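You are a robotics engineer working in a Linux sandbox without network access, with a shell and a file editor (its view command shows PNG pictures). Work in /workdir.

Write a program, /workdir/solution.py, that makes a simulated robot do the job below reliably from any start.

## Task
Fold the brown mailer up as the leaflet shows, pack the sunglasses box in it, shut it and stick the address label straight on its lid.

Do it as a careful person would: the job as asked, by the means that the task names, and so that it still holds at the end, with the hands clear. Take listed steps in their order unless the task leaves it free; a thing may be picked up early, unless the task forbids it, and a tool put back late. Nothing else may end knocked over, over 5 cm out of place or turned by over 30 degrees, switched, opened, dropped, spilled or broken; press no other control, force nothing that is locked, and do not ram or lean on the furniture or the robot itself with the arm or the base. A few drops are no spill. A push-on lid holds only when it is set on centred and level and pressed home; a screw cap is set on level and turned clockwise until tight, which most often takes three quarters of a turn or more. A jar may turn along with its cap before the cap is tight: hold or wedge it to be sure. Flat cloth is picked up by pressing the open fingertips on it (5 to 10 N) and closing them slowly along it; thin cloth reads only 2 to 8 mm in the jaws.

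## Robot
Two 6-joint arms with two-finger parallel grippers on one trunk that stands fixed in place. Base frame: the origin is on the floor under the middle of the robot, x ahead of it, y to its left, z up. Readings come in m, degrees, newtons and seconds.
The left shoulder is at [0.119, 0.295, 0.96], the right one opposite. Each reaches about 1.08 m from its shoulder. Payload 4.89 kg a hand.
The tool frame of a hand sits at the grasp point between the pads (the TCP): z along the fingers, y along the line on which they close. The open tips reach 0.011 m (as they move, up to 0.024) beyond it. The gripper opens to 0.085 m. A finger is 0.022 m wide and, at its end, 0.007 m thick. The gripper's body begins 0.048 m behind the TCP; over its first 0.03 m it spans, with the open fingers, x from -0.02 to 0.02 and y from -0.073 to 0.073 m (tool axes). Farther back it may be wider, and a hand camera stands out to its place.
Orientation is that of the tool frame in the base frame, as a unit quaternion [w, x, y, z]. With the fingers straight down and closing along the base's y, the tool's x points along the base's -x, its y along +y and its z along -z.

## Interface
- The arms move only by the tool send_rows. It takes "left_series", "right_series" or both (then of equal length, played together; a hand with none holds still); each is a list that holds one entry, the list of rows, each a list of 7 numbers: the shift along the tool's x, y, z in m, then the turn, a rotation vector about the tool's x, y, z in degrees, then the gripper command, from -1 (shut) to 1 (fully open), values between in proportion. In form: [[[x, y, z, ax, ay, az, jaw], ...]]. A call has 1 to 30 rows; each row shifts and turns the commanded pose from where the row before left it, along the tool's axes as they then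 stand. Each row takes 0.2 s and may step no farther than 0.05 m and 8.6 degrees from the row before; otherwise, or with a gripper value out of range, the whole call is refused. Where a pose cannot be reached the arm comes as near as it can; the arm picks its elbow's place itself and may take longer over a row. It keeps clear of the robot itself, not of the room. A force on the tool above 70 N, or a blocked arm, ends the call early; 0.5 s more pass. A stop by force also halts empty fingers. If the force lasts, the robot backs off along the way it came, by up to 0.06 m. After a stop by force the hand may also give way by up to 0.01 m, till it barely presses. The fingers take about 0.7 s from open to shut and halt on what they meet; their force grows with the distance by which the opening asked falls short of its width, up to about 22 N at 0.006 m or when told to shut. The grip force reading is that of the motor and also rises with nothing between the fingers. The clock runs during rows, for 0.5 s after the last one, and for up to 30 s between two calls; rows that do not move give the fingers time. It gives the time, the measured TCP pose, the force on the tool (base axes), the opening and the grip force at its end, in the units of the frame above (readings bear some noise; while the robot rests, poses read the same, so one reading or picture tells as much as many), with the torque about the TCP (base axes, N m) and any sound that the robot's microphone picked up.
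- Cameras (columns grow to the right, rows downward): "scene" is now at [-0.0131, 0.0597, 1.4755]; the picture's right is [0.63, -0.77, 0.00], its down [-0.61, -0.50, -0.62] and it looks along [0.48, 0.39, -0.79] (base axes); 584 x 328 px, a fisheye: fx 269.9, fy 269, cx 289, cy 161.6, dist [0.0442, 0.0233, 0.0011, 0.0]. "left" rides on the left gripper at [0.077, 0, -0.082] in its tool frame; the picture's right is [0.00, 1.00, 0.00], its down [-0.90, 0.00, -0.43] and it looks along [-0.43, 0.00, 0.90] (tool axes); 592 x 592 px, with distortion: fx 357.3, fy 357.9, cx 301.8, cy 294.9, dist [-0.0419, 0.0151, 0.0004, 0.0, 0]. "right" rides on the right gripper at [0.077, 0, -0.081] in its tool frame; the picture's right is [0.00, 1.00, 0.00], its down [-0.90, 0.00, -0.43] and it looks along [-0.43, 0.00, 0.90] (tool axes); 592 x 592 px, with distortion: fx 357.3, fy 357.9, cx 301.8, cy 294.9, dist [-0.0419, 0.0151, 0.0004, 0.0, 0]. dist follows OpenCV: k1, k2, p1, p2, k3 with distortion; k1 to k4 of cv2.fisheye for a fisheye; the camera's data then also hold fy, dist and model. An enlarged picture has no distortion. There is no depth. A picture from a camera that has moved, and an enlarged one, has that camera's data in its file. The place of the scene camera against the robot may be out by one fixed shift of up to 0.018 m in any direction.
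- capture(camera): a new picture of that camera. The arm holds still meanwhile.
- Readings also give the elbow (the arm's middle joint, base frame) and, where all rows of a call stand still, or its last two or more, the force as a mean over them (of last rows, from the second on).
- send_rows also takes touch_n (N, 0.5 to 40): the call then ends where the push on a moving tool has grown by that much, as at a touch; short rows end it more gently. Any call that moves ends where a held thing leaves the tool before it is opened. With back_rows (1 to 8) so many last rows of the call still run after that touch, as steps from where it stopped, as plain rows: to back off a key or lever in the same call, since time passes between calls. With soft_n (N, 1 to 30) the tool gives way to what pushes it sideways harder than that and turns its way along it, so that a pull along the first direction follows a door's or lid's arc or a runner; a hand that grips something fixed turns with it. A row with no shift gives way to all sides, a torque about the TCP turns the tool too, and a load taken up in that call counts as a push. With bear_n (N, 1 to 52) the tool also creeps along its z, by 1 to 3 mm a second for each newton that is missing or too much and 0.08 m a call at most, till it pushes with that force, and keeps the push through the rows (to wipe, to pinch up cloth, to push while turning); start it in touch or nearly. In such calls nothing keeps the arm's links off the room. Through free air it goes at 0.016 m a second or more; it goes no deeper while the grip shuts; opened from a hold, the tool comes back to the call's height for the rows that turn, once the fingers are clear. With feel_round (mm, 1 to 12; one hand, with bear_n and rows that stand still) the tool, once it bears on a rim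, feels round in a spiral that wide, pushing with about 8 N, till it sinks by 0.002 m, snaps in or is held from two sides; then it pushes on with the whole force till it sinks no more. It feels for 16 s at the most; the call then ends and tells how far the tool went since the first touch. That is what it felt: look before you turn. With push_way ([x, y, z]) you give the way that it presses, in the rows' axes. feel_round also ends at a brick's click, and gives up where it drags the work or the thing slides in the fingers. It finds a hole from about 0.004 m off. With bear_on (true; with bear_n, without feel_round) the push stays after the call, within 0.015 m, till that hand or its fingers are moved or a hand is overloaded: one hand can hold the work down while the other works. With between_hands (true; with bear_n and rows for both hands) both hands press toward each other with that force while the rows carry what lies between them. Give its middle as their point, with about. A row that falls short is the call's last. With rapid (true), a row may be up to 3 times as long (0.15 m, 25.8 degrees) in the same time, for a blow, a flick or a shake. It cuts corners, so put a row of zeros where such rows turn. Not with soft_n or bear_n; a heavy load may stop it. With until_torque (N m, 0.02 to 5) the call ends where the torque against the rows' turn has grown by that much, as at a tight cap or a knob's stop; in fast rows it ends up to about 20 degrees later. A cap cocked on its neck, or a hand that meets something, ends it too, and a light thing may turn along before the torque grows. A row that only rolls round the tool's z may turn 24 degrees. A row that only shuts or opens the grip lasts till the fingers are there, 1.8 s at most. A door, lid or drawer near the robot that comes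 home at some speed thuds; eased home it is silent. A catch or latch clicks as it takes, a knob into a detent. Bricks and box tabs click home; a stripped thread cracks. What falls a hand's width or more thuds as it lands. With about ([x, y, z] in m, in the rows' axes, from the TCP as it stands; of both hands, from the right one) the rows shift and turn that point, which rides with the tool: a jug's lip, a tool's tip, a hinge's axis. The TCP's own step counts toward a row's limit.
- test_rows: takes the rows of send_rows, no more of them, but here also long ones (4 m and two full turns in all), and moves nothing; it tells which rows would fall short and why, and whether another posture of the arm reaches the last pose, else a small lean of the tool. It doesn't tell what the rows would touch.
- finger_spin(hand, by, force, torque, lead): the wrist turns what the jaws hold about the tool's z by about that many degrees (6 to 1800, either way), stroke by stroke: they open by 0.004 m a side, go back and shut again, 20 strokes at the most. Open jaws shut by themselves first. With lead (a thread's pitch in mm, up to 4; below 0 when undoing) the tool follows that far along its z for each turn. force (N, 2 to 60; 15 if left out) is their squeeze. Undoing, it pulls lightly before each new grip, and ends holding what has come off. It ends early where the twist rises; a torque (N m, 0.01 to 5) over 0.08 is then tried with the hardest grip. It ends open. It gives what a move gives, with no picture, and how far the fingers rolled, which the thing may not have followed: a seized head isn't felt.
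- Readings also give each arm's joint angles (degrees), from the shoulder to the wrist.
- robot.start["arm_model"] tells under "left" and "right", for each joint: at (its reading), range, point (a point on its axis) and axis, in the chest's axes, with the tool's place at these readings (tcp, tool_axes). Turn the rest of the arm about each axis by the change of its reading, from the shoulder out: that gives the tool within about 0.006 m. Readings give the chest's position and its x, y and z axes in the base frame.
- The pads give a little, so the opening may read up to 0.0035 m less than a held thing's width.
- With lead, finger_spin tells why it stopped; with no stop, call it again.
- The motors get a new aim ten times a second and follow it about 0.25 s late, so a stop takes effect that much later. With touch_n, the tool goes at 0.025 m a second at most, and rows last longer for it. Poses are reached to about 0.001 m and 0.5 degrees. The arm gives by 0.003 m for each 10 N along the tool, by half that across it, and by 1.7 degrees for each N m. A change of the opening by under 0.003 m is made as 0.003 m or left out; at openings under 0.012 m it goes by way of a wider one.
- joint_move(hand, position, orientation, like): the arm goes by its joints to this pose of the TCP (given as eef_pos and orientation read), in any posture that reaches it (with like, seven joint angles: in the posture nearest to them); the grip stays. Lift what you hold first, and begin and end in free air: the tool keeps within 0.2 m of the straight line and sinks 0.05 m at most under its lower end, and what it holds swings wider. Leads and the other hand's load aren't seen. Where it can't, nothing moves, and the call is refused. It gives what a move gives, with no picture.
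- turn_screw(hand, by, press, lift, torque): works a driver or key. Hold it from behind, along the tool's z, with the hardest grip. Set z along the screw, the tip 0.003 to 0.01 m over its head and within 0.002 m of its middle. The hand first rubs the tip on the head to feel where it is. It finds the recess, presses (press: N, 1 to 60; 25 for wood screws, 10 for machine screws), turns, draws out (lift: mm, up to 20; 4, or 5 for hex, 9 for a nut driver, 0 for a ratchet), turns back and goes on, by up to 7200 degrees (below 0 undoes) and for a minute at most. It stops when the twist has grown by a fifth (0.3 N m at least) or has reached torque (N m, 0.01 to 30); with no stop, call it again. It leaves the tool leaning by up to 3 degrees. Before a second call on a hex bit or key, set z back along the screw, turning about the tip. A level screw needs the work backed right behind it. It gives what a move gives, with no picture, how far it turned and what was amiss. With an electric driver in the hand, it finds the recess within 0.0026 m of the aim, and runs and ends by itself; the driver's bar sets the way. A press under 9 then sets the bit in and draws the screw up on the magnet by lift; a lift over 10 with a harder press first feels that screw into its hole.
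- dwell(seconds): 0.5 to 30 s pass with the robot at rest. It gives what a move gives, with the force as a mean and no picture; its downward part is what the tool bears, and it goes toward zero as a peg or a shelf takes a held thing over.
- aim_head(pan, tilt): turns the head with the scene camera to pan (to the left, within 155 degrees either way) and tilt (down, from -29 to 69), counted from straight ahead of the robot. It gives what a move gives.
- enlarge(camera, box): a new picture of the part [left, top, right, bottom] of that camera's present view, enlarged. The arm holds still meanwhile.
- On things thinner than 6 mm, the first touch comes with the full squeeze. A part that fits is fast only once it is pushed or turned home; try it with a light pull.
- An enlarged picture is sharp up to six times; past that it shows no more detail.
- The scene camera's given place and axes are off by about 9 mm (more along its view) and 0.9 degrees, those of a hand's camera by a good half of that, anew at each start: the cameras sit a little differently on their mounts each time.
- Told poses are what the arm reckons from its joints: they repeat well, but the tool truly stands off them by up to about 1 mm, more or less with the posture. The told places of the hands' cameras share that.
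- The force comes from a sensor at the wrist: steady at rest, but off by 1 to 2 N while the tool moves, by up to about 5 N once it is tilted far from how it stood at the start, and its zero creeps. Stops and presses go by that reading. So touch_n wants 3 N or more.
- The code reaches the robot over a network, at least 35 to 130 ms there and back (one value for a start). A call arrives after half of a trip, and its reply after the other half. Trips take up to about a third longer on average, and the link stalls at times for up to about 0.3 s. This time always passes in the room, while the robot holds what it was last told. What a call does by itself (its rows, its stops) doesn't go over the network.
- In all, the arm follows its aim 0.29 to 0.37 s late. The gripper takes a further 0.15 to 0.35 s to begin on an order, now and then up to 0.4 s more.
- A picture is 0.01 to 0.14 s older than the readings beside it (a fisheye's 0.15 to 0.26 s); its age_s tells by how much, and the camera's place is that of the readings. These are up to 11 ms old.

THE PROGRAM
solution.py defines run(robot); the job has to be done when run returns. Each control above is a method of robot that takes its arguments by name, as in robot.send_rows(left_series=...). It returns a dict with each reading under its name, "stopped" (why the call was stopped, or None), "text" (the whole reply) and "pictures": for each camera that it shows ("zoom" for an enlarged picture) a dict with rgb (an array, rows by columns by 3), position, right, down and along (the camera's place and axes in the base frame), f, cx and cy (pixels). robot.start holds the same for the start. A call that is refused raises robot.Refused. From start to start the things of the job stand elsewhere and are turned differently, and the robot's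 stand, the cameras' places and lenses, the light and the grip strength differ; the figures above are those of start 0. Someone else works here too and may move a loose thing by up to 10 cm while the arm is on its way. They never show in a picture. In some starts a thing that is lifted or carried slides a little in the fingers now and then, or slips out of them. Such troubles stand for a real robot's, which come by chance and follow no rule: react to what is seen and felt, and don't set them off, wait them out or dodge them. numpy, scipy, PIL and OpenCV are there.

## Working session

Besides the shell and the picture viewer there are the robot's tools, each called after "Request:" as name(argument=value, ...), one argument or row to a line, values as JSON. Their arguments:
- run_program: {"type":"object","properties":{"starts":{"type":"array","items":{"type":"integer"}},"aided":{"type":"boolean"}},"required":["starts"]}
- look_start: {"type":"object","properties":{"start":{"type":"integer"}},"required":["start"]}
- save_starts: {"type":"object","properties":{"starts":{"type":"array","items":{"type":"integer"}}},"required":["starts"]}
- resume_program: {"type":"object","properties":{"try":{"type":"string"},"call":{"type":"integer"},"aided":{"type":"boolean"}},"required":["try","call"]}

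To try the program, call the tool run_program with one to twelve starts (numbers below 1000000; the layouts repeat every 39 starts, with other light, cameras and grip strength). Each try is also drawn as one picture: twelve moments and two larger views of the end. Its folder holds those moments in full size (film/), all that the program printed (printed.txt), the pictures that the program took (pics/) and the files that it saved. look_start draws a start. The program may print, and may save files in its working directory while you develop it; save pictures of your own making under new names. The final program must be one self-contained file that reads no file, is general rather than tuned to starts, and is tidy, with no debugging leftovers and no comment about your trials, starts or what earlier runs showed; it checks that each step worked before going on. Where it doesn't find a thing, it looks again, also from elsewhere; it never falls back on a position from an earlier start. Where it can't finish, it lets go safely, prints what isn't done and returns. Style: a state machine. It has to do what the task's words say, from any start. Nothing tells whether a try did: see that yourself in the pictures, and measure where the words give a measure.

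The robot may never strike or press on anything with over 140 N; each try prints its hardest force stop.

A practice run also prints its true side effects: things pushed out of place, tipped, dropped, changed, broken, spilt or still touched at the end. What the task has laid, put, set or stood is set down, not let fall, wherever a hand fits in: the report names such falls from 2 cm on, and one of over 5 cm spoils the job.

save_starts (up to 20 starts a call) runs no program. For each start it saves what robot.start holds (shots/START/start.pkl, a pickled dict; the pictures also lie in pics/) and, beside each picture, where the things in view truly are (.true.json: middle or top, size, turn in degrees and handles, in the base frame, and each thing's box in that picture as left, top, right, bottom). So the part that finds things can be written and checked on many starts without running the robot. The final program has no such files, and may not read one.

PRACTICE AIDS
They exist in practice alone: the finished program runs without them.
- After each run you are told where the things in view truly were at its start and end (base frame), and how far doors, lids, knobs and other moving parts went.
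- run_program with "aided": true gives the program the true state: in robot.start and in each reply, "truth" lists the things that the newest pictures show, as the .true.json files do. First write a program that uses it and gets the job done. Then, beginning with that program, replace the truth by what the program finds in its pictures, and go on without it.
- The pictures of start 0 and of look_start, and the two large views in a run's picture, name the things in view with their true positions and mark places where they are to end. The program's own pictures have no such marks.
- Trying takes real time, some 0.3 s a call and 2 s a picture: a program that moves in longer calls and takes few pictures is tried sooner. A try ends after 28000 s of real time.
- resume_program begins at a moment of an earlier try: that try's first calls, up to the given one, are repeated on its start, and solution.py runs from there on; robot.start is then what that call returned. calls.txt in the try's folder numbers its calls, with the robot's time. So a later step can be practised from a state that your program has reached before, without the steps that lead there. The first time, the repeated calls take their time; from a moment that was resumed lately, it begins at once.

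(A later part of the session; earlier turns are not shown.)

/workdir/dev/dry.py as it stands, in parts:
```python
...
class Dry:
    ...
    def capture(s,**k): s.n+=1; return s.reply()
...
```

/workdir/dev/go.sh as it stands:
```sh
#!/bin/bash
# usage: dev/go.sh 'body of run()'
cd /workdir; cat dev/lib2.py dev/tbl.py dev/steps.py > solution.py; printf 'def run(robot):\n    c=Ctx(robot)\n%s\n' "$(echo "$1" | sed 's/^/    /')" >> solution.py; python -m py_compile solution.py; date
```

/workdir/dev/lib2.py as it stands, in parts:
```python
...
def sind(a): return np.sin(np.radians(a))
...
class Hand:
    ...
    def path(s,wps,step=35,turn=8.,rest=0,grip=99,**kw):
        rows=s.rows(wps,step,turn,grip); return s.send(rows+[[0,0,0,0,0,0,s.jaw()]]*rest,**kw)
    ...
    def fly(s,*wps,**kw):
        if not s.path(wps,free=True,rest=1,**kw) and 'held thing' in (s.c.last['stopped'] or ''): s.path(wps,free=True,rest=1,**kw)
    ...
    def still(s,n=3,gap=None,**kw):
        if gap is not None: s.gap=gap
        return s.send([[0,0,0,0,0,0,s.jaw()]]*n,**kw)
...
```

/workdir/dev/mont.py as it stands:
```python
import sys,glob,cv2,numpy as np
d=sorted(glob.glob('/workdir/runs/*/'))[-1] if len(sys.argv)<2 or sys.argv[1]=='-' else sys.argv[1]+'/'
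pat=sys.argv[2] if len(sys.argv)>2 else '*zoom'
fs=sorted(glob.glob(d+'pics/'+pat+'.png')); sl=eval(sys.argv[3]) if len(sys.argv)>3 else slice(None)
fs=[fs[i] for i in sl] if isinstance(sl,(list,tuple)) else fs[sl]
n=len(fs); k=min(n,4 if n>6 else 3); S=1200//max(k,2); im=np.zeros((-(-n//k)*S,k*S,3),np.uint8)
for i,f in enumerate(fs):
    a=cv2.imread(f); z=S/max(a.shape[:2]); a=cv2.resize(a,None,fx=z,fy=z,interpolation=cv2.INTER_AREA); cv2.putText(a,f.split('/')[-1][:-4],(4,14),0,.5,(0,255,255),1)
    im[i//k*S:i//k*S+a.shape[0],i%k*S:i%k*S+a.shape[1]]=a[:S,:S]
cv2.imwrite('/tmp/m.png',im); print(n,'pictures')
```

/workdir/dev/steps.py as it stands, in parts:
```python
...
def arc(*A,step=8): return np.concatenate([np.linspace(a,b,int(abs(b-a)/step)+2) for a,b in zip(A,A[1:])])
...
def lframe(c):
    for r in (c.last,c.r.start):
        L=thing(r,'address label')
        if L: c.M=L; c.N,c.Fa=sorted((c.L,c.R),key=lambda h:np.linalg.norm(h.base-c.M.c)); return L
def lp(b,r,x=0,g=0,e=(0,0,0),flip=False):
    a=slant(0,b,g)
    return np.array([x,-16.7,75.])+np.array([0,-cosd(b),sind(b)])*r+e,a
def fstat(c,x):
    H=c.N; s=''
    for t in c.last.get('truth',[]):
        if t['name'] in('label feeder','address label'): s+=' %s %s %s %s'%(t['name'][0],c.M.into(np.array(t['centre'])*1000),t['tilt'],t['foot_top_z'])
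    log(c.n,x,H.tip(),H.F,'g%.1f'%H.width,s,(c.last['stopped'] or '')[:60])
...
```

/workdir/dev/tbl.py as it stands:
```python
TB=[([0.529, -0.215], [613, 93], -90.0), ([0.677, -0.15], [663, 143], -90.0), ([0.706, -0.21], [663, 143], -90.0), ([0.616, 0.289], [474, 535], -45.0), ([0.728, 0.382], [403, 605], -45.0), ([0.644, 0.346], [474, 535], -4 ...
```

Request:
run_program(
  starts=[31,3,29],
  aided=true,
)

```text
start 31: the program ran to its end; ended at 27 s after 22 calls; force stops 0; side effects: po label is still touched; picture: runs/038_start31/film.png
truly, at the start (base frame, m): brown mailer middle [0.618, -0.133, 0.741], turned -80.0 degrees; sunglasses box middle [0.541, -0.482, 0.758], turned -125.0 degrees; brown mailer inside top [0.622, -0.132, 0.743], turned -80.0 degrees; address label middle [0.752, -0.464, 0.815], turned -97.0 degrees; brown mailer left outer wall middle [0.595, -0.004, 0.741], turned to -0.0 degrees (shut 90.0, open 0.0); brown mailer left front ear middle [0.509, -0.028, 0.741], turned to -0.0 degrees (shut 90.0, open 0.0); brown mailer left wall top middle [0.589, 0.03, 0.741], turned to 0.0 degrees (shut 90.0, open 0.0); brown mailer left inner wall middle [0.584, 0.064, 0.741], turned to 0.0 degrees (shut 90.0, open 0.0); brown mailer left back ear middle [0.685, 0.002, 0.741], turned to 0.0 degrees (shut 90.0, open 0.0); ear grip middle [0.613, 0.143, 0.764], turned -90.0 degrees; brown mailer front wall middle [0.529, -0.148, 0.741], turned to 0.0 degrees (shut 90.0, open 0.0); brow pad middle [0.543, 0.143, 0.754], turned -90.0 degrees; side shield middle [0.686, 0.143, 0.772], turned -90.0 degrees; brown mailer back wall middle [0.707, -0.117, 0.741], turned to -0.0 degrees (shut 90.0, open 0.0); brown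 mailer left lid wing middle [0.776, 0.007, 0.741], turned to 0.0 degrees (shut 90.0, open 0.0); ear grip middle [0.613, 0.229, 0.764], turned -90.0 degrees
truly, at the end (base frame, m): brown mailer middle [0.618, -0.133, 0.741], turned -80.0 degrees; sunglasses box middle [0.541, -0.482, 0.758], turned -125.0 degrees; brown mailer inside top [0.622, -0.132, 0.743], turned -80.0 degrees; address label middle [0.751, -0.464, 0.831], turned -97.0 degrees; label feeder middle [0.784, -0.468, 0.777], turned -97.0 degrees; brown mailer right inner wall middle [0.652, -0.329, 0.741], turned to 0.0 degrees (shut 90.0, open 0.0); brown mailer right wall top middle [0.646, -0.295, 0.741], turned to 0.0 degrees (shut 90.0, open 0.0); brown mailer right outer wall middle [0.64, -0.261, 0.741], turned to -0.0 degrees (shut 90.0, open 0.0); brown mailer right back ear middle [0.726, -0.237, 0.741], turned to 0.0 degrees (shut 90.0, open 0.0); brown mailer right front ear middle [0.551, -0.267, 0.741], turned to -0.0 degrees (shut 90.0, open 0.0); brown mailer right lid wing middle [0.814, -0.21, 0.741], turned to 0.0 degrees (shut 90.0, open 0.0); brown mailer left outer wall middle [0.595, -0.004, 0.741], turned to -0.0 degrees (shut 90.0, open 0.0); brown mailer left front ear middle [0.509, -0.028, 0.741], turned to -0.0 degrees (shut 90.0, open 0.0); brown mailer left wall top middle [0.589, 0.03, 0.741], turned to 0.0 degrees (shut 90.0, open 0.0); brown mailer left inner wall middle [0.584, 0.064, 0.741], turned to 0.0 degrees (shut 90.0, open 0.0); brown mailer left back ear middle [0.685, 0.002, 0.741], turned to 0.0 degrees (shut 90.0, open 0.0)
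truly, parts that move: brown mailer left outer wall turns from 90 (shut) to 0 (open) degrees: -0 at the start, -0 to -0 on the way, -0 at the end; brown mailer left front ear turns from 90 (shut) to 0 (open) degrees: -0 at the start, -0 to -0 on the way, -0 at the end; brown mailer left wall top turns from 90 (shut) to 0 (open) degrees: 0 at the start, 0 to 0 on the way, 0 at the end; brown mailer left inner wall turns from 90 (shut) to 0 (open) degrees: 0 at the start, 0 to 0 on the way, 0 at the end; brown mailer left back ear turns from 90 (shut) to 0 (open) degrees: 0 at the start, 0 to 0 on the way, 0 at the end; brown mailer front wall turns from 90 (shut) to 0 (open) degrees: 0 at the start, 0 to 0 on the way, 0 at the end; brown mailer back wall turns from 90 (shut) to 0 (open) degrees: -0 at the start, -0 to -0 on the way, -0 at the end; brown mailer left lid wing turns from 90 (shut) to 0 (open) degrees: 0 at the start, 0 to 0 on the way, 0 at the end

start 3: the program ran to its end; ended at 35 s after 22 calls; force stops 0; side effects: po label is still touched; picture: runs/038_start3/film.png
truly, at the start (base frame, m): brown mailer middle [0.691, -0.235, 0.741], turned 24.0 degrees; sunglasses box middle [0.604, -0.515, 0.758], turned -177.0 degrees; brown mailer inside top [0.689, -0.232, 0.743], turned 24.0 degrees; address label middle [0.728, -0.457, 0.815], turned -92.0 degrees; brown mailer left lid wing middle [0.517, -0.114, 0.741], turned to 0.0 degrees (shut 90.0, open 0.0); brown mailer tuck flap middle [0.585, 0.008, 0.741], turned to -0.0 degrees (shut 90.0, open 0.0); brown mailer lid middle [0.619, -0.071, 0.741], turned to -0.0 degrees (shut 90.0, open 0.0); brown mailer left back ear middle [0.544, -0.202, 0.741], turned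 to 0.0 degrees (shut 90.0, open 0.0); brown mailer back wall middle [0.654, -0.152, 0.741], turned to -0.0 degrees (shut 90.0, open 0.0); brow pad middle [0.593, 0.143, 0.754], turned -90.0 degrees; brown mailer left inner wall middle [0.508, -0.315, 0.741], turned to -0.0 degrees (shut 90.0, open 0.0); brown mailer right lid wing middle [0.72, -0.026, 0.741], turned to 0.0 degrees (shut 90.0, open 0.0); brown mailer left outer wall middle [0.571, -0.287, 0.741], turned to -0.0 degrees (shut 90.0, open 0.0); brown mailer left wall top middle [0.539, -0.301, 0.741], turned to -0.0 degrees (shut 90.0, open 0.0); brow pad middle [0.593, 0.229, 0.754], turned -90.0 degrees; brown mailer right back ear middle [0.766, -0.105, 0.741], turned to 0.0 degrees (shut 90.0, open 0.0)
truly, at the end (base frame, m): brown mailer middle [0.691, -0.235, 0.741], turned 24.0 degrees; sunglasses box middle [0.604, -0.515, 0.758], turned -177.0 degrees; brown mailer inside top [0.689, -0.232, 0.743], turned 24.0 degrees; address label middle [0.718, -0.459, 0.866], turned -96.0 degrees; label feeder middle [0.762, -0.458, 0.777], turned -93.0 degrees; brown mailer front wall middle [0.727, -0.318, 0.741], turned to 0.0 degrees (shut 90.0, open 0.0); brown mailer left front ear middle [0.615, -0.365, 0.741], turned to -0.0 degrees (shut 90.0, open 0.0); brown mailer left lid wing middle [0.517, -0.114, 0.741], turned to 0.0 degrees (shut 90.0, open 0.0); brown mailer left outer wall middle [0.571, -0.287, 0.741], turned to -0.0 degrees (shut 90.0, open 0.0); brown mailer right front ear middle [0.837, -0.269, 0.741], turned to -0.0 degrees (shut 90.0, open 0.0); brown mailer left wall top middle [0.539, -0.301, 0.741], turned to -0.0 degrees (shut 90.0, open 0.0); brown mailer tuck flap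 middle [0.585, 0.008, 0.741], turned to -0.0 degrees (shut 90.0, open 0.0); brown mailer lid middle [0.619, -0.071, 0.741], turned to -0.0 degrees (shut 90.0, open 0.0); brown mailer left inner wall middle [0.508, -0.315, 0.741], turned to -0.0 degrees (shut 90.0, open 0.0); brown mailer left back ear middle [0.544, -0.202, 0.741], turned to 0.0 degrees (shut 90.0, open 0.0); brown mailer right outer wall middle [0.81, -0.183, 0.741], turned to -0.0 degrees (shut 90.0, open 0.0)
truly, parts that move: brown mailer left lid wing turns from 90 (shut) to 0 (open) degrees: 0 at the start, 0 to 0 on the way, 0 at the end; brown mailer tuck flap turns from 90 (shut) to 0 (open) degrees: -0 at the start, -0 to -0 on the way, -0 at the end; brown mailer lid turns from 90 (shut) to 0 (open) degrees: -0 at the start, -0 to -0 on the way, -0 at the end; brown mailer left back ear turns from 90 (shut) to 0 (open) degrees: 0 at the start, 0 to 0 on the way, 0 at the end; brown mailer back wall turns from 90 (shut) to 0 (open) degrees: -0 at the start, -0 to -0 on the way, -0 at the end; brown mailer left inner wall turns from 90 (shut) to 0 (open) degrees: -0 at the start, -0 to -0 on the way, -0 at the end; brown mailer right lid wing turns from 90 (shut) to 0 (open) degrees: 0 at the start, 0 to 0 on the way, 0 at the end; brown mailer left outer wall turns from 90 (shut) to 0 (open) degrees: -0 at the start, -0 to -0 on the way, -0 at the end

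start 29: the program ran to its end; ended at 33 s after 17 calls; force stops 0; side effects: pressed on wallx- with the arm or base; picture: runs/038_start29/film.png
truly, at the start (base frame, m): brown mailer middle [0.746, -0.233, 0.741], turned -29.0 degrees; sunglasses box middle [0.65, -0.51, 0.758], turned -139.0 degrees; brown mailer inside top [0.748, -0.229, 0.743], turned -29.0 degrees; address label middle [0.824, -0.534, 0.815], turned -93.0 degrees; brow pad middle [0.593, 0.093, 0.754], turned -90.0 degrees; ear grip middle [0.663, 0.093, 0.764], turned -90.0 degrees; brown mailer left inner wall middle [0.571, -0.137, 0.741], turned to 0.0 degrees (shut 90.0, open 0.0); brown mailer left wall top middle [0.601, -0.153, 0.741], turned to 0.0 degrees (shut 90.0, open 0.0); brown mailer left back ear middle [0.683, -0.096, 0.741], turned to 0.0 degrees (shut 90.0, open 0.0); brown mailer left outer wall middle [0.632, -0.17, 0.741], turned to -0.0 degrees (shut 90.0, open 0.0); side shield middle [0.736, 0.093, 0.772], turned -90.0 degrees; brown mailer left lid wing middle [0.736, -0.022, 0.741], turned to 0.0 degrees (shut 90.0, open 0.0); brow pad middle [0.593, 0.179, 0.754], turned -90.0 degrees; ear grip middle [0.663, 0.179, 0.764], turned -90.0 degrees; left sport temple middle [0.816, 0.099, 0.816], turned -90.0 degrees; brown mailer left front ear middle [0.597, -0.252, 0.741], turned to -0.0 degrees (shut 90.0, open 0.0)
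truly, at the end (base frame, m): brown mailer middle [0.746, -0.233, 0.741], turned -29.0 degrees; sunglasses box middle [0.65, -0.51, 0.758], turned -139.0 degrees; brown mailer inside top [0.748, -0.229, 0.743], turned -29.0 degrees; address label middle [0.824, -0.534, 0.815], turned -93.0 degrees; brown mailer front wall middle [0.702, -0.312, 0.741], turned to 0.0 degrees (shut 90.0, open 0.0); brown mailer right front ear middle [0.809, -0.369, 0.741], turned to -0.0 degrees (shut 90.0, open 0.0); brown mailer left front ear middle [0.597, -0.252, 0.741], turned to -0.0 degrees (shut 90.0, open 0.0); brown mailer right outer wall middle [0.86, -0.295, 0.741], turned to -0.0 degrees (shut 90.0, open 0.0); brown mailer left outer wall middle [0.632, -0.17, 0.741], turned to -0.0 degrees (shut 90.0, open 0.0); brown mailer right wall top middle [0.89, -0.312, 0.741], turned to 0.0 degrees (shut 90.0, open 0.0); brown mailer left wall top middle [0.601, -0.153, 0.741], turned to 0.0 degrees (shut 90.0, open 0.0); brown mailer back wall middle [0.79, -0.153, 0.741], turned to -0.0 degrees (shut 90.0, open 0.0); brown mailer right inner wall middle [0.92, -0.329, 0.741], turned to 0.0 degrees (shut 90.0, open 0.0); label feeder middle [0.857, -0.536, 0.777], turned -93.0 degrees; brown mailer left inner wall middle [0.571, -0.137, 0.741], turned to 0.0 degrees (shut 90.0, open 0.0); brown mailer right back ear middle [0.895, -0.213, 0.741], turned to 0.0 degrees (shut 90.0, open 0.0)
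truly, parts that move: brown mailer left inner wall turns from 90 (shut) to 0 (open) degrees: 0 at the start, 0 to 0 on the way, 0 at the end; brown mailer left wall top turns from 90 (shut) to 0 (open) degrees: 0 at the start, 0 to 0 on the way, 0 at the end; brown mailer left back ear turns from 90 (shut) to 0 (open) degrees: 0 at the start, 0 to 0 on the way, 0 at the end; brown mailer left outer wall turns from 90 (shut) to 0 (open) degrees: -0 at the start, -0 to -0 on the way, -0 at the end; brown mailer left lid wing turns from 90 (shut) to 0 (open) degrees: 0 at the start, 0 to 0 on the way, 0 at the end; brown mailer left front ear turns from 90 (shut) to 0 (open) degrees: -0 at the start, -0 to -0 on the way, -0 at the end; brown mailer front wall turns from 90 (shut) to 0 (open) degrees: 0 at the start, 0 to 0 on the way, 0 at the end; brown mailer right front ear turns from 90 (shut) to 0 (open) degrees: -0 at the start, -0 to -0 on the way, -0 at the end
```

```bash
cd /workdir; for s in 31 3 29; do echo == $s; cut -c1-220 runs/038_start$s/log.txt; done; python dev/mont.py runs/038_start3 '*right'; cp /tmp/m.png /tmp/m1.png; python dev/mont.py runs/038_start31 '*right'
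```

```text
== 31
2 at [ -0.4 -24.2  75.4] [ 0.3 -1.   1.2] g46.4  a [ 0.  0. 75.] 0 [0.814, 0.816] l [ 0.1 32.2 37. ] 0 [0.74, 0.815] 
3 pinched [ -0.9 -23.9  76.2] [  0.7 -11.8   1.5] g4.0  a [ 1.   0.1 82. ] 0 [0.814, 0.83] l [ 0.1 32.2 37. ] 0 [0.74, 0.815] 
4 up 2 [ -0.9 -22.5  78.9] [  2.3 -10.8   0.6] g0.4  a [ 0.  0. 85.] 0 [0.814, 0.835] l [ 0.1 32.2 37. ] 0 [0.74, 0.815] 
5 up 4 [ -0.9 -22.4  78.9] [ 1.1 -4.6 -0.3] g0.4  a [ 0.  0. 85.] 0 [0.814, 0.835] l [ 0.1 32.2 37. ] 0 [0.74, 0.815] 
6 up 7 [ -0.9 -22.2  79.3] [ 1.9 -7.4 -4.8] g0.4  a [ 1.   0.1 85. ] 0 [0.815, 0.836] l [ 0.1 32.2 38. ] 0 [0.74, 0.815] 
  stop: 7 stopped in row 10 (right hand): the arm was blocked; the commanded pose is now the measured one
7 upright [ -0.8 -19.8  80.8] [ 0.5 -2.1  2.8] g0.4  a [ 0.  0. 90.] 0 [0.814, 0.846] l [ 0.1 32.2 37. ] 0 [0.74, 0.815] stopped in row 10 (right hand): the arm was blocked; the com
  stop: 8 stopped in row 2 (right hand): the arm was blocked; the commanded pose is now the measured one
8 up 2 [ -1.1 -19.8  80.9] [ 0.3 -0.7 -0.1] g0.4  a [ 0.  0. 90.] 0 [0.814, 0.846] l [ 0.1 32.2 37. ] 0 [0.74, 0.815] stopped in row 2 (right hand): the arm was blocked; the comm
  stop: 9 stopped in row 2 (right hand): the arm was blocked; the commanded pose is now the measured one
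9 up 4 [ -1.3 -19.9  81.1] [ 0.3 -1.1  1.2] g0.4  a [ 0.  0. 90.] 0 [0.814, 0.846] l [ 0.1 32.2 37. ] 0 [0.74, 0.815] stopped in row 2 (right hand): the arm was blocked; the comm
  stop: 10 stopped in row 2 (right hand): the arm was blocked; the commanded pose is now the measured one
10 up 7 [ -1.3 -19.9  81.3] [ 0.2 -1.2  0.9] g0.4  a [ 0.  0. 90.] 0 [0.814, 0.846] l [ 0.1 32.2 37. ] 0 [0.74, 0.815] stopped in row 2 (right hand): the arm was blocked; the comm
  stop: 11 stopped in row 2 (right hand): the arm was blocked; the commanded pose is now the measured one
11 up 10 [ -1.8 -19.7  81.5] [1.2 0.4 0.8] g0.4  a [ 0.  0. 90.] 0 [0.814, 0.847] l [ 0.1 32.2 37. ] 0 [0.74, 0.815] stopped in row 2 (right hand): the arm was blocked; the comm
  stop: 12 stopped in row 2 (right hand): the arm was blocked; the commanded pose is now the measured one
12 up 15 [ -1.7 -19.7  81.6] [ 0.8 -0.6  0.5] g0.4  a [ 0.  0. 91.] 0 [0.814, 0.847] l [ 0.1 32.2 37. ] 0 [0.74, 0.815] stopped in row 2 (right hand): the arm was blocked; the comm
  stop: 13 stopped in row 3 (right hand): the arm was blocked (forearm on something outside); the commanded pose is now the measured one
13 up 25 [ -1.9 -19.6  81.8] [ 0.5 -0.6  0.7] g0.4  a [ 0.  0. 91.] 0 [0.814, 0.847] l [ 0.1 32.2 37. ] 0 [0.74, 0.815] stopped in row 3 (right hand): the arm was blocked (forearm 
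  stop: 14 stopped in row 3 (right hand): the arm was blocked (forearm on something outside); the commanded pose is now the measured one
14 up 40 [ -2.2 -19.4  82.3] [ 0.6 -1.   0.7] g0.4  a [ 0.  0. 91.] 0 [0.814, 0.848] l [ 0.1 32.2 37. ] 0 [0.74, 0.815] stopped in row 3 (right hand): the arm was blocked (forearm 
  stop: 15 stopped in row 3 (right hand): the arm was blocked (forearm on something outside); the commanded pose is now the measured one
15 up 70 [ -3.5 -20.5  83.5] [-0.9 -0.2 -0.6] g0.4  a [ 0.1 -1.  91. ] 0 [0.814, 0.848] l [ 0.1 32.2 37. ] 0 [0.74, 0.815] stopped in row 3 (right hand): the arm was blocked (forearm 
== 3
2 at [-34.9 -23.7  75.4] [ 0.3  0.1 -1.2] g46.4  a [ 0.  0. 75.] 0 [0.814, 0.816] l [-0.2 33.  37. ] 0 [0.74, 0.815] 
3 pinched [-35.1 -21.2  80.2] [-0.8 -5.5  3.8] g0.4  a [-0.  1. 85.] 0 [0.814, 0.835] l [-0.2 34.  37. ] 0 [0.74, 0.815] 
4 up 2 [-35.  -21.   80.2] [-1.5 -2.8  1.2] g0.4  a [-0.  1. 85.] 0 [0.814, 0.835] l [-0.2 34.  37. ] 0 [0.74, 0.815] 
5 up 4 [-35.  -21.   80.2] [-1.2 -2.5 -2.7] g0.4  a [-0.  1. 85.] 0 [0.814, 0.835] l [-0.2 34.  37. ] 0 [0.74, 0.815] 
6 up 7 [-34.9 -20.6  80.8] [ -2.3  -2.7 -10.4] g0.4  a [-0.  1. 85.] 0 [0.815, 0.836] l [-0.2 34.  38. ] 0 [0.74, 0.815] 
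7 upright [-35.  -15.8  81.7] [-0.4 -1.6  4.9] g0.4  a [-0.  1. 92.] 0 [0.814, 0.849] l [-0.2 34.  37. ] 0 [0.74, 0.815] 
8 up 2 [-35.  -15.8  81.7] [ 0.3 -0.3  0.8] g0.4  a [-0.  1. 92.] 0 [0.814, 0.849] l [-0.2 34.  37. ] 0 [0.74, 0.815] 
9 up 4 [-35.1 -15.9  82.7] [ 0.1 -0.4 -0.4] g0.4  a [-0.  1. 92.] 0 [0.814, 0.849] l [-0.2 34.  37. ] 0 [0.74, 0.815] 
10 up 7 [-34.9 -15.8  85.8] [ 0.5 -1.2 -0.8] g0.4  a [-0.  1. 92.] 0 [0.814, 0.85] l [-0.2 34.  37. ] 0 [0.74, 0.815] 
11 up 10 [-34.9 -15.9  89.4] [-0.5  0.6  0.1] g0.4  a [-0.  1. 94.] 7 [0.814, 0.853] l [-0.2 34.  37. ] 0 [0.74, 0.815] 
12 up 15 [-34.9 -16.1  94.5] [ 0.1 -0.7 -0.5] g0.4  a [-0.  1. 96.] 16 [0.814, 0.858] l [-0.2 34.  37. ] 0 [0.74, 0.815] 
13 up 25 [-34.5 -16.1 104.5] [-0.4  0.5  0.2] g0.4  a [  1.  -1. 101.] 23 [0.815, 0.868] l [-0.2 34.  37. ] 0 [0.74, 0.815] 
14 up 40 [-34.7 -16.3 119.1] [-0.1  0.7  0. ] g0.4  a [  1.1  -3.  109. ] 36 [0.815, 0.882] l [-0.2 34.  37. ] 0 [0.74, 0.815] 
15 up 70 [-34.7 -16.  149.3] [0.1 0.8 0.2] g0.4  a [  2.3  -9.9 126. ] 75 [0.815, 0.916] l [-0.2 34.  37. ] 0 [0.74, 0.815] 
== 29
time: 4.3
left_eef_pos: [0.5596, -0.0262, 1.0303]
left_orientation: [0.0, 0.0, 1.0, 0.0]
left_ft_force: [-0.1, -0.1, -0.6]
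left_ft_torque: [0.01, 0.0, 0.0]
left_gripper_width: 0.0853
left_finger_force: 0.1
left_joint angles: [30.2, 23.8, 0.0, 77.5, 101.3, 90.0, 30.2]
left_elbow: [0.205, 0.328, 1.3489]
right_eef_pos: [0.6385, -0.3561, 1.009]
right_orientation: [-0.51, 0.647, -0.088, 0.559]
right_ft_force: [-0.7, 1.7, 0.5]
right_ft_torque: [0.02, 0.1, -0.3]
right_gripper_width: 0.0853
right_finger_force: 0.0
right_joint angles: [-30.9, 11.9, 0.0, 129.8, 71.3, -25.8, 67.8]
right_elbow: [0.1391, -
  stop: 2 stopped in row 6 (right hand): the arm was blocked (forearm on something outside); the commanded pose is now the measured one
2 at [-182.8 -172.2  259. ] [-1.6 -0.6  0.6] g75.2  a [ 0.  0. 75.] 0 [0.814, 0.816] stopped in row 6 (right hand): the arm was blocked (forearm 
  stop: 3 stopped in row 4 (right hand): the arm was blocked; the commanded pose is now the measured one
3 pinched [-178.8 -158.8  239.2] [-2.2 -0.8  1. ] g15.5  a [ 0.  0. 75.] 0 [0.814, 0.816] stopped in row 4 (right hand): the arm was blocked; the comm
  stop: 4 stopped in row 10 (right hand): the arm was blocked (forearm on something outside); the commanded pose is now the measured one
4 out 2 [-170.2 -150.2  229.3] [-2.7 -0.7  0.9] g0.0  a [ 0.  0. 75.] 0 [0.814, 0.816] l [ 0.3 33.1 37. ] 0 [0.74, 0.815] stopped in row 10 (right hand): the arm was blocked (forearm
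  stop: 5 stopped in row 4 (right hand): the arm was blocked (forearm on something outside); the commanded pose is now the measured one
5 out 4 [-181.4 -149.9  226.4] [-1.9 -0.4  0.6] g0.0  a [ 0.  0. 75.] 0 [0.814, 0.816] l [ 0.3 33.1 37. ] 0 [0.74, 0.815] stopped in row 4 (right hand): the arm was blocked (forearm 
  stop: 6 stopped in row 10 (right hand): the arm was blocked (forearm on something outside); the commanded pose is now the measured one
6 out 7 [-183.5 -143.4  215.5] [-1.7 -0.7  1.2] g0.0  a [ 0.  0. 75.] 0 [0.814, 0.816] l [ 0.3 33.1 37. ] 0 [0.74, 0.815] stopped in row 10 (right hand): the arm was blocked (forearm
  stop: 7 stopped in row 9 (right hand): the arm was blocked (forearm on something outside); the commanded pose is now the measured one
7 out 12 [-186.5 -137.8  206. ] [-1.8 -0.8  0.5] g0.0  a [ 0.  0. 75.] 0 [0.814, 0.816] l [ 0.3 33.1 37. ] 0 [0.74, 0.815] stopped in row 9 (right hand): the arm was blocked (forearm 
  stop: 8 stopped in row 9 (right hand): the arm was blocked (forearm on something outside); the commanded pose is now the measured one
8 up 2 [-187.1 -131.7  196. ] [-2.  -0.8  0.7] g0.0  a [ 0.  0. 75.] 0 [0.814, 0.816] l [ 0.3 33.1 37. ] 0 [0.74, 0.815] stopped in row 9 (right hand): the arm was blocked (forearm 
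  stop: 9 stopped in row 8 (right hand): the arm was blocked (forearm on something outside); the commanded pose is now the measured one
9 up 4 [-179.  -127.3  190.1] [-1.4 -0.4  0.6] g0.0  a [ 0.  0. 75.] 0 [0.814, 0.816] l [ 0.3 33.1 37. ] 0 [0.74, 0.815] stopped in row 8 (right hand): the arm was blocked (forearm 
  stop: 10 stopped in row 4 (right hand): the arm was blocked (forearm on something outside); the commanded pose is now the measured one
10 up 7 [-191.3 -127.3  188. ] [-1.7 -0.6  0.5] g0.0  a [ 0.  0. 75.] 0 [0.814, 0.816] l [ 0.3 33.1 37. ] 0 [0.74, 0.815] stopped in row 4 (right hand): the arm was blocked (forearm 
  stop: 11 stopped in row 9 (right hand): the arm was blocked (forearm on something outside); the commanded pose is now the measured one
11 up 12 [-183.7 -123.7  182.3] [-2.3 -0.7  0.7] g0.0  a [ 0.  0. 75.] 0 [0.814, 0.816] l [ 0.3 33.1 37. ] 0 [0.74, 0.815] stopped in row 9 (right hand): the arm was blocked (forearm 
  stop: 12 stopped in row 3 (right hand): the arm was blocked (forearm on something outside); the commanded pose is now the measured one
12 up 25 [-185.1 -124.5  181.6] [-2.1 -0.3  0.5] g0.0  a [ 0.  0. 75.] 0 [0.814, 0.816] l [ 0.3 33.1 37. ] 0 [0.74, 0.815] stopped in row 3 (right hand): the arm was blocked (forearm 
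  stop: 13 stopped in row 3 (right hand): the arm was blocked (forearm on something outside); the commanded pose is now the measured one
13 up 60 [-196.9 -125.3  179.2] [-1.9 -0.6  0.5] g0.0  a [ 0.  0. 75.] 0 [0.814, 0.816] l [ 0.3 33.1 37. ] 0 [0.74, 0.815] stopped in row 3 (right hand): the arm was blocked (forearm 
8 pictures
8 pictures
```

View /tmp/m1.png

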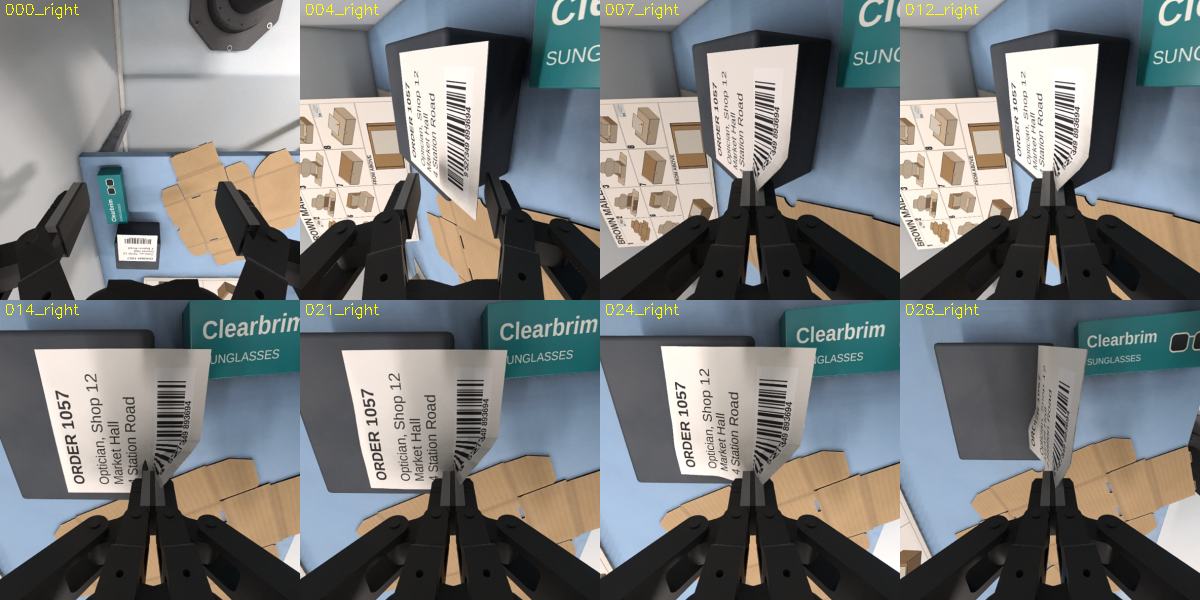

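```bash
cd /workdir
cat >> dev/steps.py <<'E'
def exp3(c,x,g,betas):
    lframe(c); H=c.N; H.finger=0; r=7+11*sind(g); p,a=lp(35,r,x,g)
    H.fly((p+(-40*sind(g),-70,130),a,46),(p+(0,-45,8),),(p+(0,-4,-2),)); fstat(c,'at'); c.r.capture(camera=H.h)
    H.path([(p,a,0)],grip=6,rest=5); fstat(c,'pinched'); b0=35
    for b in betas:
        H.path([lp(k,r,x,g) for k in arc(b0,b,step=5)],turn=5,rest=3); fstat(c,'beta %d'%b); b0=b
        for d in (2,4,6,8,11,14):
            H.path([lp(b,r+d,x,g)],rest=4,step=5); fstat(c,' pull %d'%d)
            if np.linalg.norm(H.F)>6: H.path([lp(b,r,x,g)],step=5); break
        else: break
    c.r.capture(camera=H.h); H.path([lp(b,r+14,x,g,e=(0,20,90))],step=8,rest=3); fstat(c,'lifted'); c.r.capture(camera=H.h)
    H.still(5,gap=40); fstat(c,'opened'); c.r.capture(camera=H.h)
E
dev/go.sh 'L=lframe(c); x=round(L.c[0])
if x==883: exp3(c,0,0,(50,65,80,90,100))
if x==897: exp3(c,-35,0,(35,50,65,80,90))
if x==728: exp3(c,0,45,(90,100))
if x==791: exp3(c,-35,45,(90,100))'
```

```text
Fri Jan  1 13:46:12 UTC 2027
```

Request:
run_program(
  starts=[34,17,3,18],
  aided=true,
)

```text
start 34: the program ran to its end; ended at 33 s after 20 calls; force stops 0; side effects: none; picture: runs/039_start34/film.png
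truly, at the start (base frame, m): brown mailer middle [0.601, 0.347, 0.741], turned -17.0 degrees; sunglasses box middle [0.83, 0.147, 0.758], turned 175.0 degrees; brown mailer inside top [0.602, 0.351, 0.743], turned -17.0 degrees; address label middle [0.883, 0.297, 0.815], turned -70.0 degrees; side shield middle [0.455, 0.657, 0.772], turned -45.0 degrees; brown mailer left lid wing middle [0.549, 0.552, 0.741], turned to 0.0 degrees (shut 90.0, open 0.0); ear grip middle [0.403, 0.605, 0.764], turned -45.0 degrees; left sport temple middle [0.507, 0.717, 0.816], turned -45.0 degrees; brown mailer left back ear middle [0.512, 0.468, 0.741], turned to 0.0 degrees (shut 90.0, open 0.0); brow pad middle [0.354, 0.556, 0.754], turned -45.0 degrees; brown mailer left wall top middle [0.444, 0.396, 0.741], turned to 0.0 degrees (shut 90.0, open 0.0); brown mailer left outer wall middle [0.477, 0.386, 0.741], turned to -0.0 degrees (shut 90.0, open 0.0); brown mailer lid middle [0.654, 0.518, 0.741], turned to -0.0 degrees (shut 90.0, open 0.0); brown mailer left inner wall middle [0.411, 0.406, 0.741], turned to 0.0 degrees (shut 90.0, open 0.0); brown mailer back wall middle [0.628, 0.434, 0.741], turned to -0.0 degrees (shut 90.0, open 0.0); right sport temple middle [0.454, 0.77, 0.816], turned -45.0 degrees
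truly, at the end (base frame, m): brown mailer middle [0.6, 0.346, 0.742], turned -17.0 degrees; sunglasses box middle [0.83, 0.147, 0.758], turned 175.0 degrees; brown mailer inside top [0.601, 0.35, 0.743], turned -17.0 degrees; address label middle [0.856, 0.286, 0.818], turned -69.0 degrees; label feeder middle [0.886, 0.297, 0.779], turned -69.0 degrees; brown mailer right inner wall middle [0.79, 0.287, 0.742], turned to -0.4 degrees (shut 90.0, open 0.0); brown mailer right wall top middle [0.757, 0.297, 0.742], turned to -0.3 degrees (shut 90.0, open 0.0); brown mailer right outer wall middle [0.724, 0.308, 0.742], turned to 0.3 degrees (shut 90.0, open 0.0); brown mailer right back ear middle [0.742, 0.395, 0.742], turned to 0.0 degrees (shut 90.0, open 0.0); brown mailer right front ear middle [0.689, 0.225, 0.742], turned to 0.0 degrees (shut 90.0, open 0.0); brown mailer right lid wing middle [0.759, 0.485, 0.742], turned to 0.0 degrees (shut 90.0, open 0.0); brown mailer back wall middle [0.627, 0.433, 0.742], turned to 0.3 degrees (shut 90.0, open 0.0); brown mailer front wall middle [0.573, 0.26, 0.742], turned to 0.0 degrees (shut 90.0, open 0.0); brown mailer lid middle [0.654, 0.518, 0.742], turned to 0.0 degrees (shut 90.0, open 0.0); brown mailer tuck flap middle [0.679, 0.599, 0.742], turned to -0.0 degrees (shut 90.0, open 0.0); mailer leaflet middle [0.89, 0.709, 0.873], turned -41.0 degrees
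truly, parts that move: brown mailer left lid wing turns from 90 (shut) to 0 (open) degrees: 0 at the start, 0 to 0 on the way, 0 at the end; brown mailer left back ear turns from 90 (shut) to 0 (open) degrees: 0 at the start, 0 to 0 on the way, 0 at the end; brown mailer left wall top turns from 90 (shut) to 0 (open) degrees: 0 at the start, 0 to 0 on the way, 0 at the end; brown mailer left outer wall turns from 90 (shut) to 0 (open) degrees: -0 at the start, -0 to -0 on the way, -0 at the end; brown mailer lid turns from 90 (shut) to 0 (open) degrees: -0 at the start, -0 to -0 on the way, 0 at the end; brown mailer left inner wall turns from 90 (shut) to 0 (open) degrees: 0 at the start, 0 to 0 on the way, 0 at the end; brown mailer back wall turns from 90 (shut) to 0 (open) degrees: -0 at the start, -0 to 0.3 on the way, 0.3 at the end; brown mailer right inner wall turns from 90 (shut) to 0 (open) degrees: 0 at the start, -0.4 to 0 on the way, -0.4 at the end

start 17: the program ran to its end; ended at 46 s after 26 calls; force stops 0; side effects: po label is still touched; picture: runs/039_start17/film.png
truly, at the start (base frame, m): brown mailer middle [0.748, 0.467, 0.741], turned 18.0 degrees; sunglasses box middle [0.774, 0.187, 0.758], turned -34.0 degrees; brown mailer inside top [0.747, 0.47, 0.743], turned 18.0 degrees; address label middle [0.897, 0.263, 0.815], turned -70.0 degrees; left sport temple middle [0.543, 0.753, 0.816], turned -45.0 degrees; brown mailer left lid wing middle [0.588, 0.604, 0.741], turned to 0.0 degrees (shut 90.0, open 0.0); side shield middle [0.49, 0.693, 0.772], turned -45.0 degrees; brown mailer left back ear middle [0.605, 0.514, 0.741], turned to 0.0 degrees (shut 90.0, open 0.0); ear grip middle [0.438,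 0.641, 0.764], turned -45.0 degrees; brown mailer lid middle [0.693, 0.637, 0.741], turned to -0.0 degrees (shut 90.0, open 0.0); brown mailer left outer wall middle [0.624, 0.427, 0.741], turned to -0.0 degrees (shut 90.0, open 0.0); brow pad middle [0.389, 0.591, 0.754], turned -45.0 degrees; brown mailer left wall top middle [0.591, 0.416, 0.741], turned to 0.0 degrees (shut 90.0, open 0.0); brown mailer back wall middle [0.72, 0.553, 0.741], turned to -0.0 degrees (shut 90.0, open 0.0); brown mailer left inner wall middle [0.559, 0.405, 0.741], turned to 0.0 degrees (shut 90.0, open 0.0); right sport temple middle [0.49, 0.806, 0.816], turned -45.0 degrees
truly, at the end (base frame, m): brown mailer middle [0.748, 0.467, 0.741], turned 18.0 degrees; sunglasses box middle [0.774, 0.187, 0.758], turned -34.0 degrees; brown mailer inside top [0.747, 0.47, 0.743], turned 18.0 degrees; address label middle [0.858, 0.277, 0.871], turned -164.0 degrees; label feeder middle [0.927, 0.274, 0.777], turned -70.0 degrees; brown mailer right front ear middle [0.891, 0.419, 0.741], turned to -0.0 degrees (shut 90.0, open 0.0); brown mailer front wall middle [0.776, 0.381, 0.741], turned to 0.0 degrees (shut 90.0, open 0.0); brown mailer right outer wall middle [0.872, 0.506, 0.741], turned to -0.0 degrees (shut 90.0, open 0.0); brown mailer left front ear middle [0.66, 0.344, 0.741], turned to -0.0 degrees (shut 90.0, open 0.0); brown mailer right wall top middle [0.905, 0.517, 0.741], turned to 0.0 degrees (shut 90.0, open 0.0); brown mailer right inner wall middle [0.938, 0.528, 0.741], turned to 0.0 degrees (shut 90.0, open 0.0); brown mailer left outer wall middle [0.624, 0.427, 0.741], turned to -0.0 degrees (shut 90.0, open 0.0); brown mailer right back ear middle [0.836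, 0.589, 0.741], turned to 0.0 degrees (shut 90.0, open 0.0); brown mailer back wall middle [0.72, 0.553, 0.741], turned to -0.0 degrees (shut 90.0, open 0.0); brown mailer left wall top middle [0.591, 0.416, 0.741], turned to 0.0 degrees (shut 90.0, open 0.0); brown mailer left inner wall middle [0.559, 0.405, 0.741], turned to 0.0 degrees (shut 90.0, open 0.0)
truly, parts that move: brown mailer left lid wing turns from 90 (shut) to 0 (open) degrees: 0 at the start, 0 to 0 on the way, 0 at the end; brown mailer left back ear turns from 90 (shut) to 0 (open) degrees: 0 at the start, 0 to 0 on the way, 0 at the end; brown mailer lid turns from 90 (shut) to 0 (open) degrees: -0 at the start, -0 to -0 on the way, -0 at the end; brown mailer left outer wall turns from 90 (shut) to 0 (open) degrees: -0 at the start, -0 to -0 on the way, -0 at the end; brown mailer left wall top turns from 90 (shut) to 0 (open) degrees: 0 at the start, 0 to 0 on the way, 0 at the end; brown mailer back wall turns from 90 (shut) to 0 (open) degrees: -0 at the start, -0 to -0 on the way, -0 at the end; brown mailer left inner wall turns from 90 (shut) to 0 (open) degrees: 0 at the start, 0 to 0 on the way, 0 at the end; brown mailer front wall turns from 90 (shut) to 0 (open) degrees: 0 at the start, 0 to 0 on the way, 0 at the end

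start 3: the program ran to its end; ended at 32 s after 16 calls; force stops 0; side effects: none; picture: runs/039_start3/film.png
truly, at the start (base frame, m): brown mailer middle [0.691, -0.235, 0.741], turned 24.0 degrees; sunglasses box middle [0.604, -0.515, 0.758], turned -177.0 degrees; brown mailer inside top [0.689, -0.232, 0.743], turned 24.0 degrees; address label middle [0.728, -0.457, 0.815], turned -92.0 degrees; brown mailer left lid wing middle [0.517, -0.114, 0.741], turned to 0.0 degrees (shut 90.0, open 0.0); brown mailer tuck flap middle [0.585, 0.008, 0.741], turned to -0.0 degrees (shut 90.0, open 0.0); brown mailer lid middle [0.619, -0.071, 0.741], turned to -0.0 degrees (shut 90.0, open 0.0); brown mailer left back ear middle [0.544, -0.202, 0.741], turned to 0.0 degrees (shut 90.0, open 0.0); brown mailer back wall middle [0.654, -0.152, 0.741], turned to -0.0 degrees (shut 90.0, open 0.0); brow pad middle [0.593, 0.143, 0.754], turned -90.0 degrees; brown mailer left inner wall middle [0.508, -0.315, 0.741], turned to -0.0 degrees (shut 90.0, open 0.0); brown mailer right lid wing middle [0.72, -0.026, 0.741], turned to 0.0 degrees (shut 90.0, open 0.0); brown mailer left outer wall middle [0.571, -0.287, 0.741], turned to -0.0 degrees (shut 90.0, open 0.0); brown mailer left wall top middle [0.539, -0.301, 0.741], turned to -0.0 degrees (shut 90.0, open 0.0); brow pad middle [0.593, 0.229, 0.754], turned -90.0 degrees; brown mailer right back ear middle [0.766, -0.105, 0.741], turned to 0.0 degrees (shut 90.0, open 0.0)
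truly, at the end (base frame, m): brown mailer middle [0.691, -0.235, 0.741], turned 24.0 degrees; sunglasses box middle [0.604, -0.515, 0.758], turned -177.0 degrees; brown mailer inside top [0.689, -0.232, 0.743], turned 24.0 degrees; address label middle [0.699, -0.459, 0.815], turned -88.0 degrees; label feeder middle [0.731, -0.458, 0.777], turned -88.0 degrees; brown mailer front wall middle [0.727, -0.318, 0.741], turned to 0.0 degrees (shut 90.0, open 0.0); brown mailer left front ear middle [0.615, -0.365, 0.741], turned to -0.0 degrees (shut 90.0, open 0.0); brown mailer left lid wing middle [0.517, -0.114, 0.741], turned to 0.0 degrees (shut 90.0, open 0.0); brown mailer tuck flap middle [0.585, 0.008, 0.741], turned to -0.0 degrees (shut 90.0, open 0.0); brown mailer right front ear middle [0.837, -0.269, 0.741], turned to -0.0 degrees (shut 90.0, open 0.0); brown mailer lid middle [0.619, -0.071, 0.741], turned to -0.0 degrees (shut 90.0, open 0.0); brown mailer left back ear middle [0.544, -0.202, 0.741], turned to 0.0 degrees (shut 90.0, open 0.0); brown mailer left outer wall middle [0.571, -0.287, 0.741], turned to -0.0 degrees (shut 90.0, open 0.0); brown mailer left wall top middle [0.539, -0.301, 0.741], turned to -0.0 degrees (shut 90.0, open 0.0); brown mailer back wall middle [0.654, -0.152, 0.741], turned to -0.0 degrees (shut 90.0, open 0.0); brown mailer left inner wall middle [0.508, -0.315, 0.741], turned to -0.0 degrees (shut 90.0, open 0.0)
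truly, parts that move: brown mailer left lid wing turns from 90 (shut) to 0 (open) degrees: 0 at the start, 0 to 0 on the way, 0 at the end; brown mailer tuck flap turns from 90 (shut) to 0 (open) degrees: -0 at the start, -0 to -0 on the way, -0 at the end; brown mailer lid turns from 90 (shut) to 0 (open) degrees: -0 at the start, -0 to -0 on the way, -0 at the end; brown mailer left back ear turns from 90 (shut) to 0 (open) degrees: 0 at the start, 0 to 0 on the way, 0 at the end; brown mailer back wall turns from 90 (shut) to 0 (open) degrees: -0 at the start, -0 to -0 on the way, -0 at the end; brown mailer left inner wall turns from 90 (shut) to 0 (open) degrees: -0 at the start, -0 to -0 on the way, -0 at the end; brown mailer right lid wing turns from 90 (shut) to 0 (open) degrees: 0 at the start, 0 to 0 on the way, 0 at the end; brown mailer left outer wall turns from 90 (shut) to 0 (open) degrees: -0 at the start, -0 to -0 on the way, -0 at the end

start 18: the program ran to its end; ended at 33 s after 16 calls; force stops 0; side effects: po label is still touched; picture: runs/039_start18/film.png
truly, at the start (base frame, m): brown mailer middle [0.623, -0.247, 0.741], turned -62.0 degrees; sunglasses box middle [0.627, -0.531, 0.758], turned 102.0 degrees; brown mailer inside top [0.626, -0.245, 0.743], turned -62.0 degrees; address label middle [0.791, -0.482, 0.815], turned -94.0 degrees; brown mailer left inner wall middle [0.53, -0.071, 0.742], turned to 0.0 degrees (shut 90.0, open 0.0); brown mailer left wall top middle [0.546, -0.101, 0.742], turned to 0.0 degrees (shut 90.0, open 0.0); brown mailer left outer wall middle [0.562, -0.132, 0.742], turned to 0.0 degrees (shut 90.0, open 0.0); brown mailer left front ear middle [0.487, -0.181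, 0.742], turned to 0.0 degrees (shut 90.0, open 0.0); brown mailer left back ear middle [0.645, -0.098, 0.741], turned to 0.0 degrees (shut 90.0, open 0.0); brow pad middle [0.593, 0.093, 0.754], turned -90.0 degrees; brown mailer front wall middle [0.543, -0.289, 0.741], turned to 0.0 degrees (shut 90.0, open 0.0); brown mailer left lid wing middle [0.731, -0.065, 0.742], turned to 0.0 degrees (shut 90.0, open 0.0); brow pad middle [0.593, 0.179, 0.754], turned -90.0 degrees; brown mailer back wall middle [0.703, -0.205, 0.741], turned to 0.0 degrees (shut 90.0, open 0.0); brown mailer right front ear middle [0.6, -0.396, 0.741], turned to -0.0 degrees (shut 90.0, open 0.0); side shield middle [0.736, 0.093, 0.772], turned -90.0 degrees
truly, at the end (base frame, m): brown mailer middle [0.623, -0.247, 0.741], turned -62.0 degrees; sunglasses box middle [0.627, -0.531, 0.758], turned 102.0 degrees; brown mailer inside top [0.626, -0.245, 0.743], turned -62.0 degrees; address label middle [0.789, -0.464, 0.884], turned -33.0 degrees; label feeder middle [0.823, -0.485, 0.777], turned -94.0 degrees; brown mailer right inner wall middle [0.716, -0.423, 0.742], turned to -0.0 degrees (shut 90.0, open 0.0); brown mailer right wall top middle [0.7, -0.393, 0.742], turned to -0.0 degrees (shut 90.0, open 0.0); brown mailer right back ear middle [0.758, -0.313, 0.741], turned to 0.0 degrees (shut 90.0, open 0.0); brown mailer right outer wall middle [0.683, -0.362, 0.742], turned to 0.0 degrees (shut 90.0, open 0.0); brown mailer right lid wing middle [0.834, -0.261, 0.742], turned to 0.0 degrees (shut 90.0, open 0.0); brown mailer right front ear middle [0.6, -0.396, 0.742], turned to -0.0 degrees (shut 90.0, open 0.0); brown mailer left inner wall middle [0.53, -0.071, 0.742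], turned to -0.0 degrees (shut 90.0, open 0.0); brown mailer left wall top middle [0.546, -0.101, 0.742], turned to -0.0 degrees (shut 90.0, open 0.0); brown mailer left outer wall middle [0.562, -0.132, 0.742], turned to 0.0 degrees (shut 90.0, open 0.0); brown mailer left front ear middle [0.487, -0.181, 0.742], turned to 0.0 degrees (shut 90.0, open 0.0); brown mailer back wall middle [0.703, -0.205, 0.741], turned to 0.0 degrees (shut 90.0, open 0.0)
truly, parts that move: brown mailer left inner wall turns from 90 (shut) to 0 (open) degrees: 0 at the start, 0 to 0 on the way, -0 at the end; brown mailer left wall top turns from 90 (shut) to 0 (open) degrees: 0 at the start, 0 to 0 on the way, -0 at the end; brown mailer left outer wall turns from 90 (shut) to 0 (open) degrees: 0 at the start, 0 to 0 on the way, 0 at the end; brown mailer left front ear turns from 90 (shut) to 0 (open) degrees: 0 at the start, 0 to 0 on the way, 0 at the end; brown mailer left back ear turns from 90 (shut) to 0 (open) degrees: 0 at the start, 0 to 0 on the way, 0 at the end; brown mailer front wall turns from 90 (shut) to 0 (open) degrees: 0 at the start, 0 to 0 on the way, -0 at the end; brown mailer left lid wing turns from 90 (shut) to 0 (open) degrees: 0 at the start, 0 to 0 on the way, 0 at the end; brown mailer back wall turns from 90 (shut) to 0 (open) degrees: 0 at the start, 0 to 0 on the way, 0 at the end
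```

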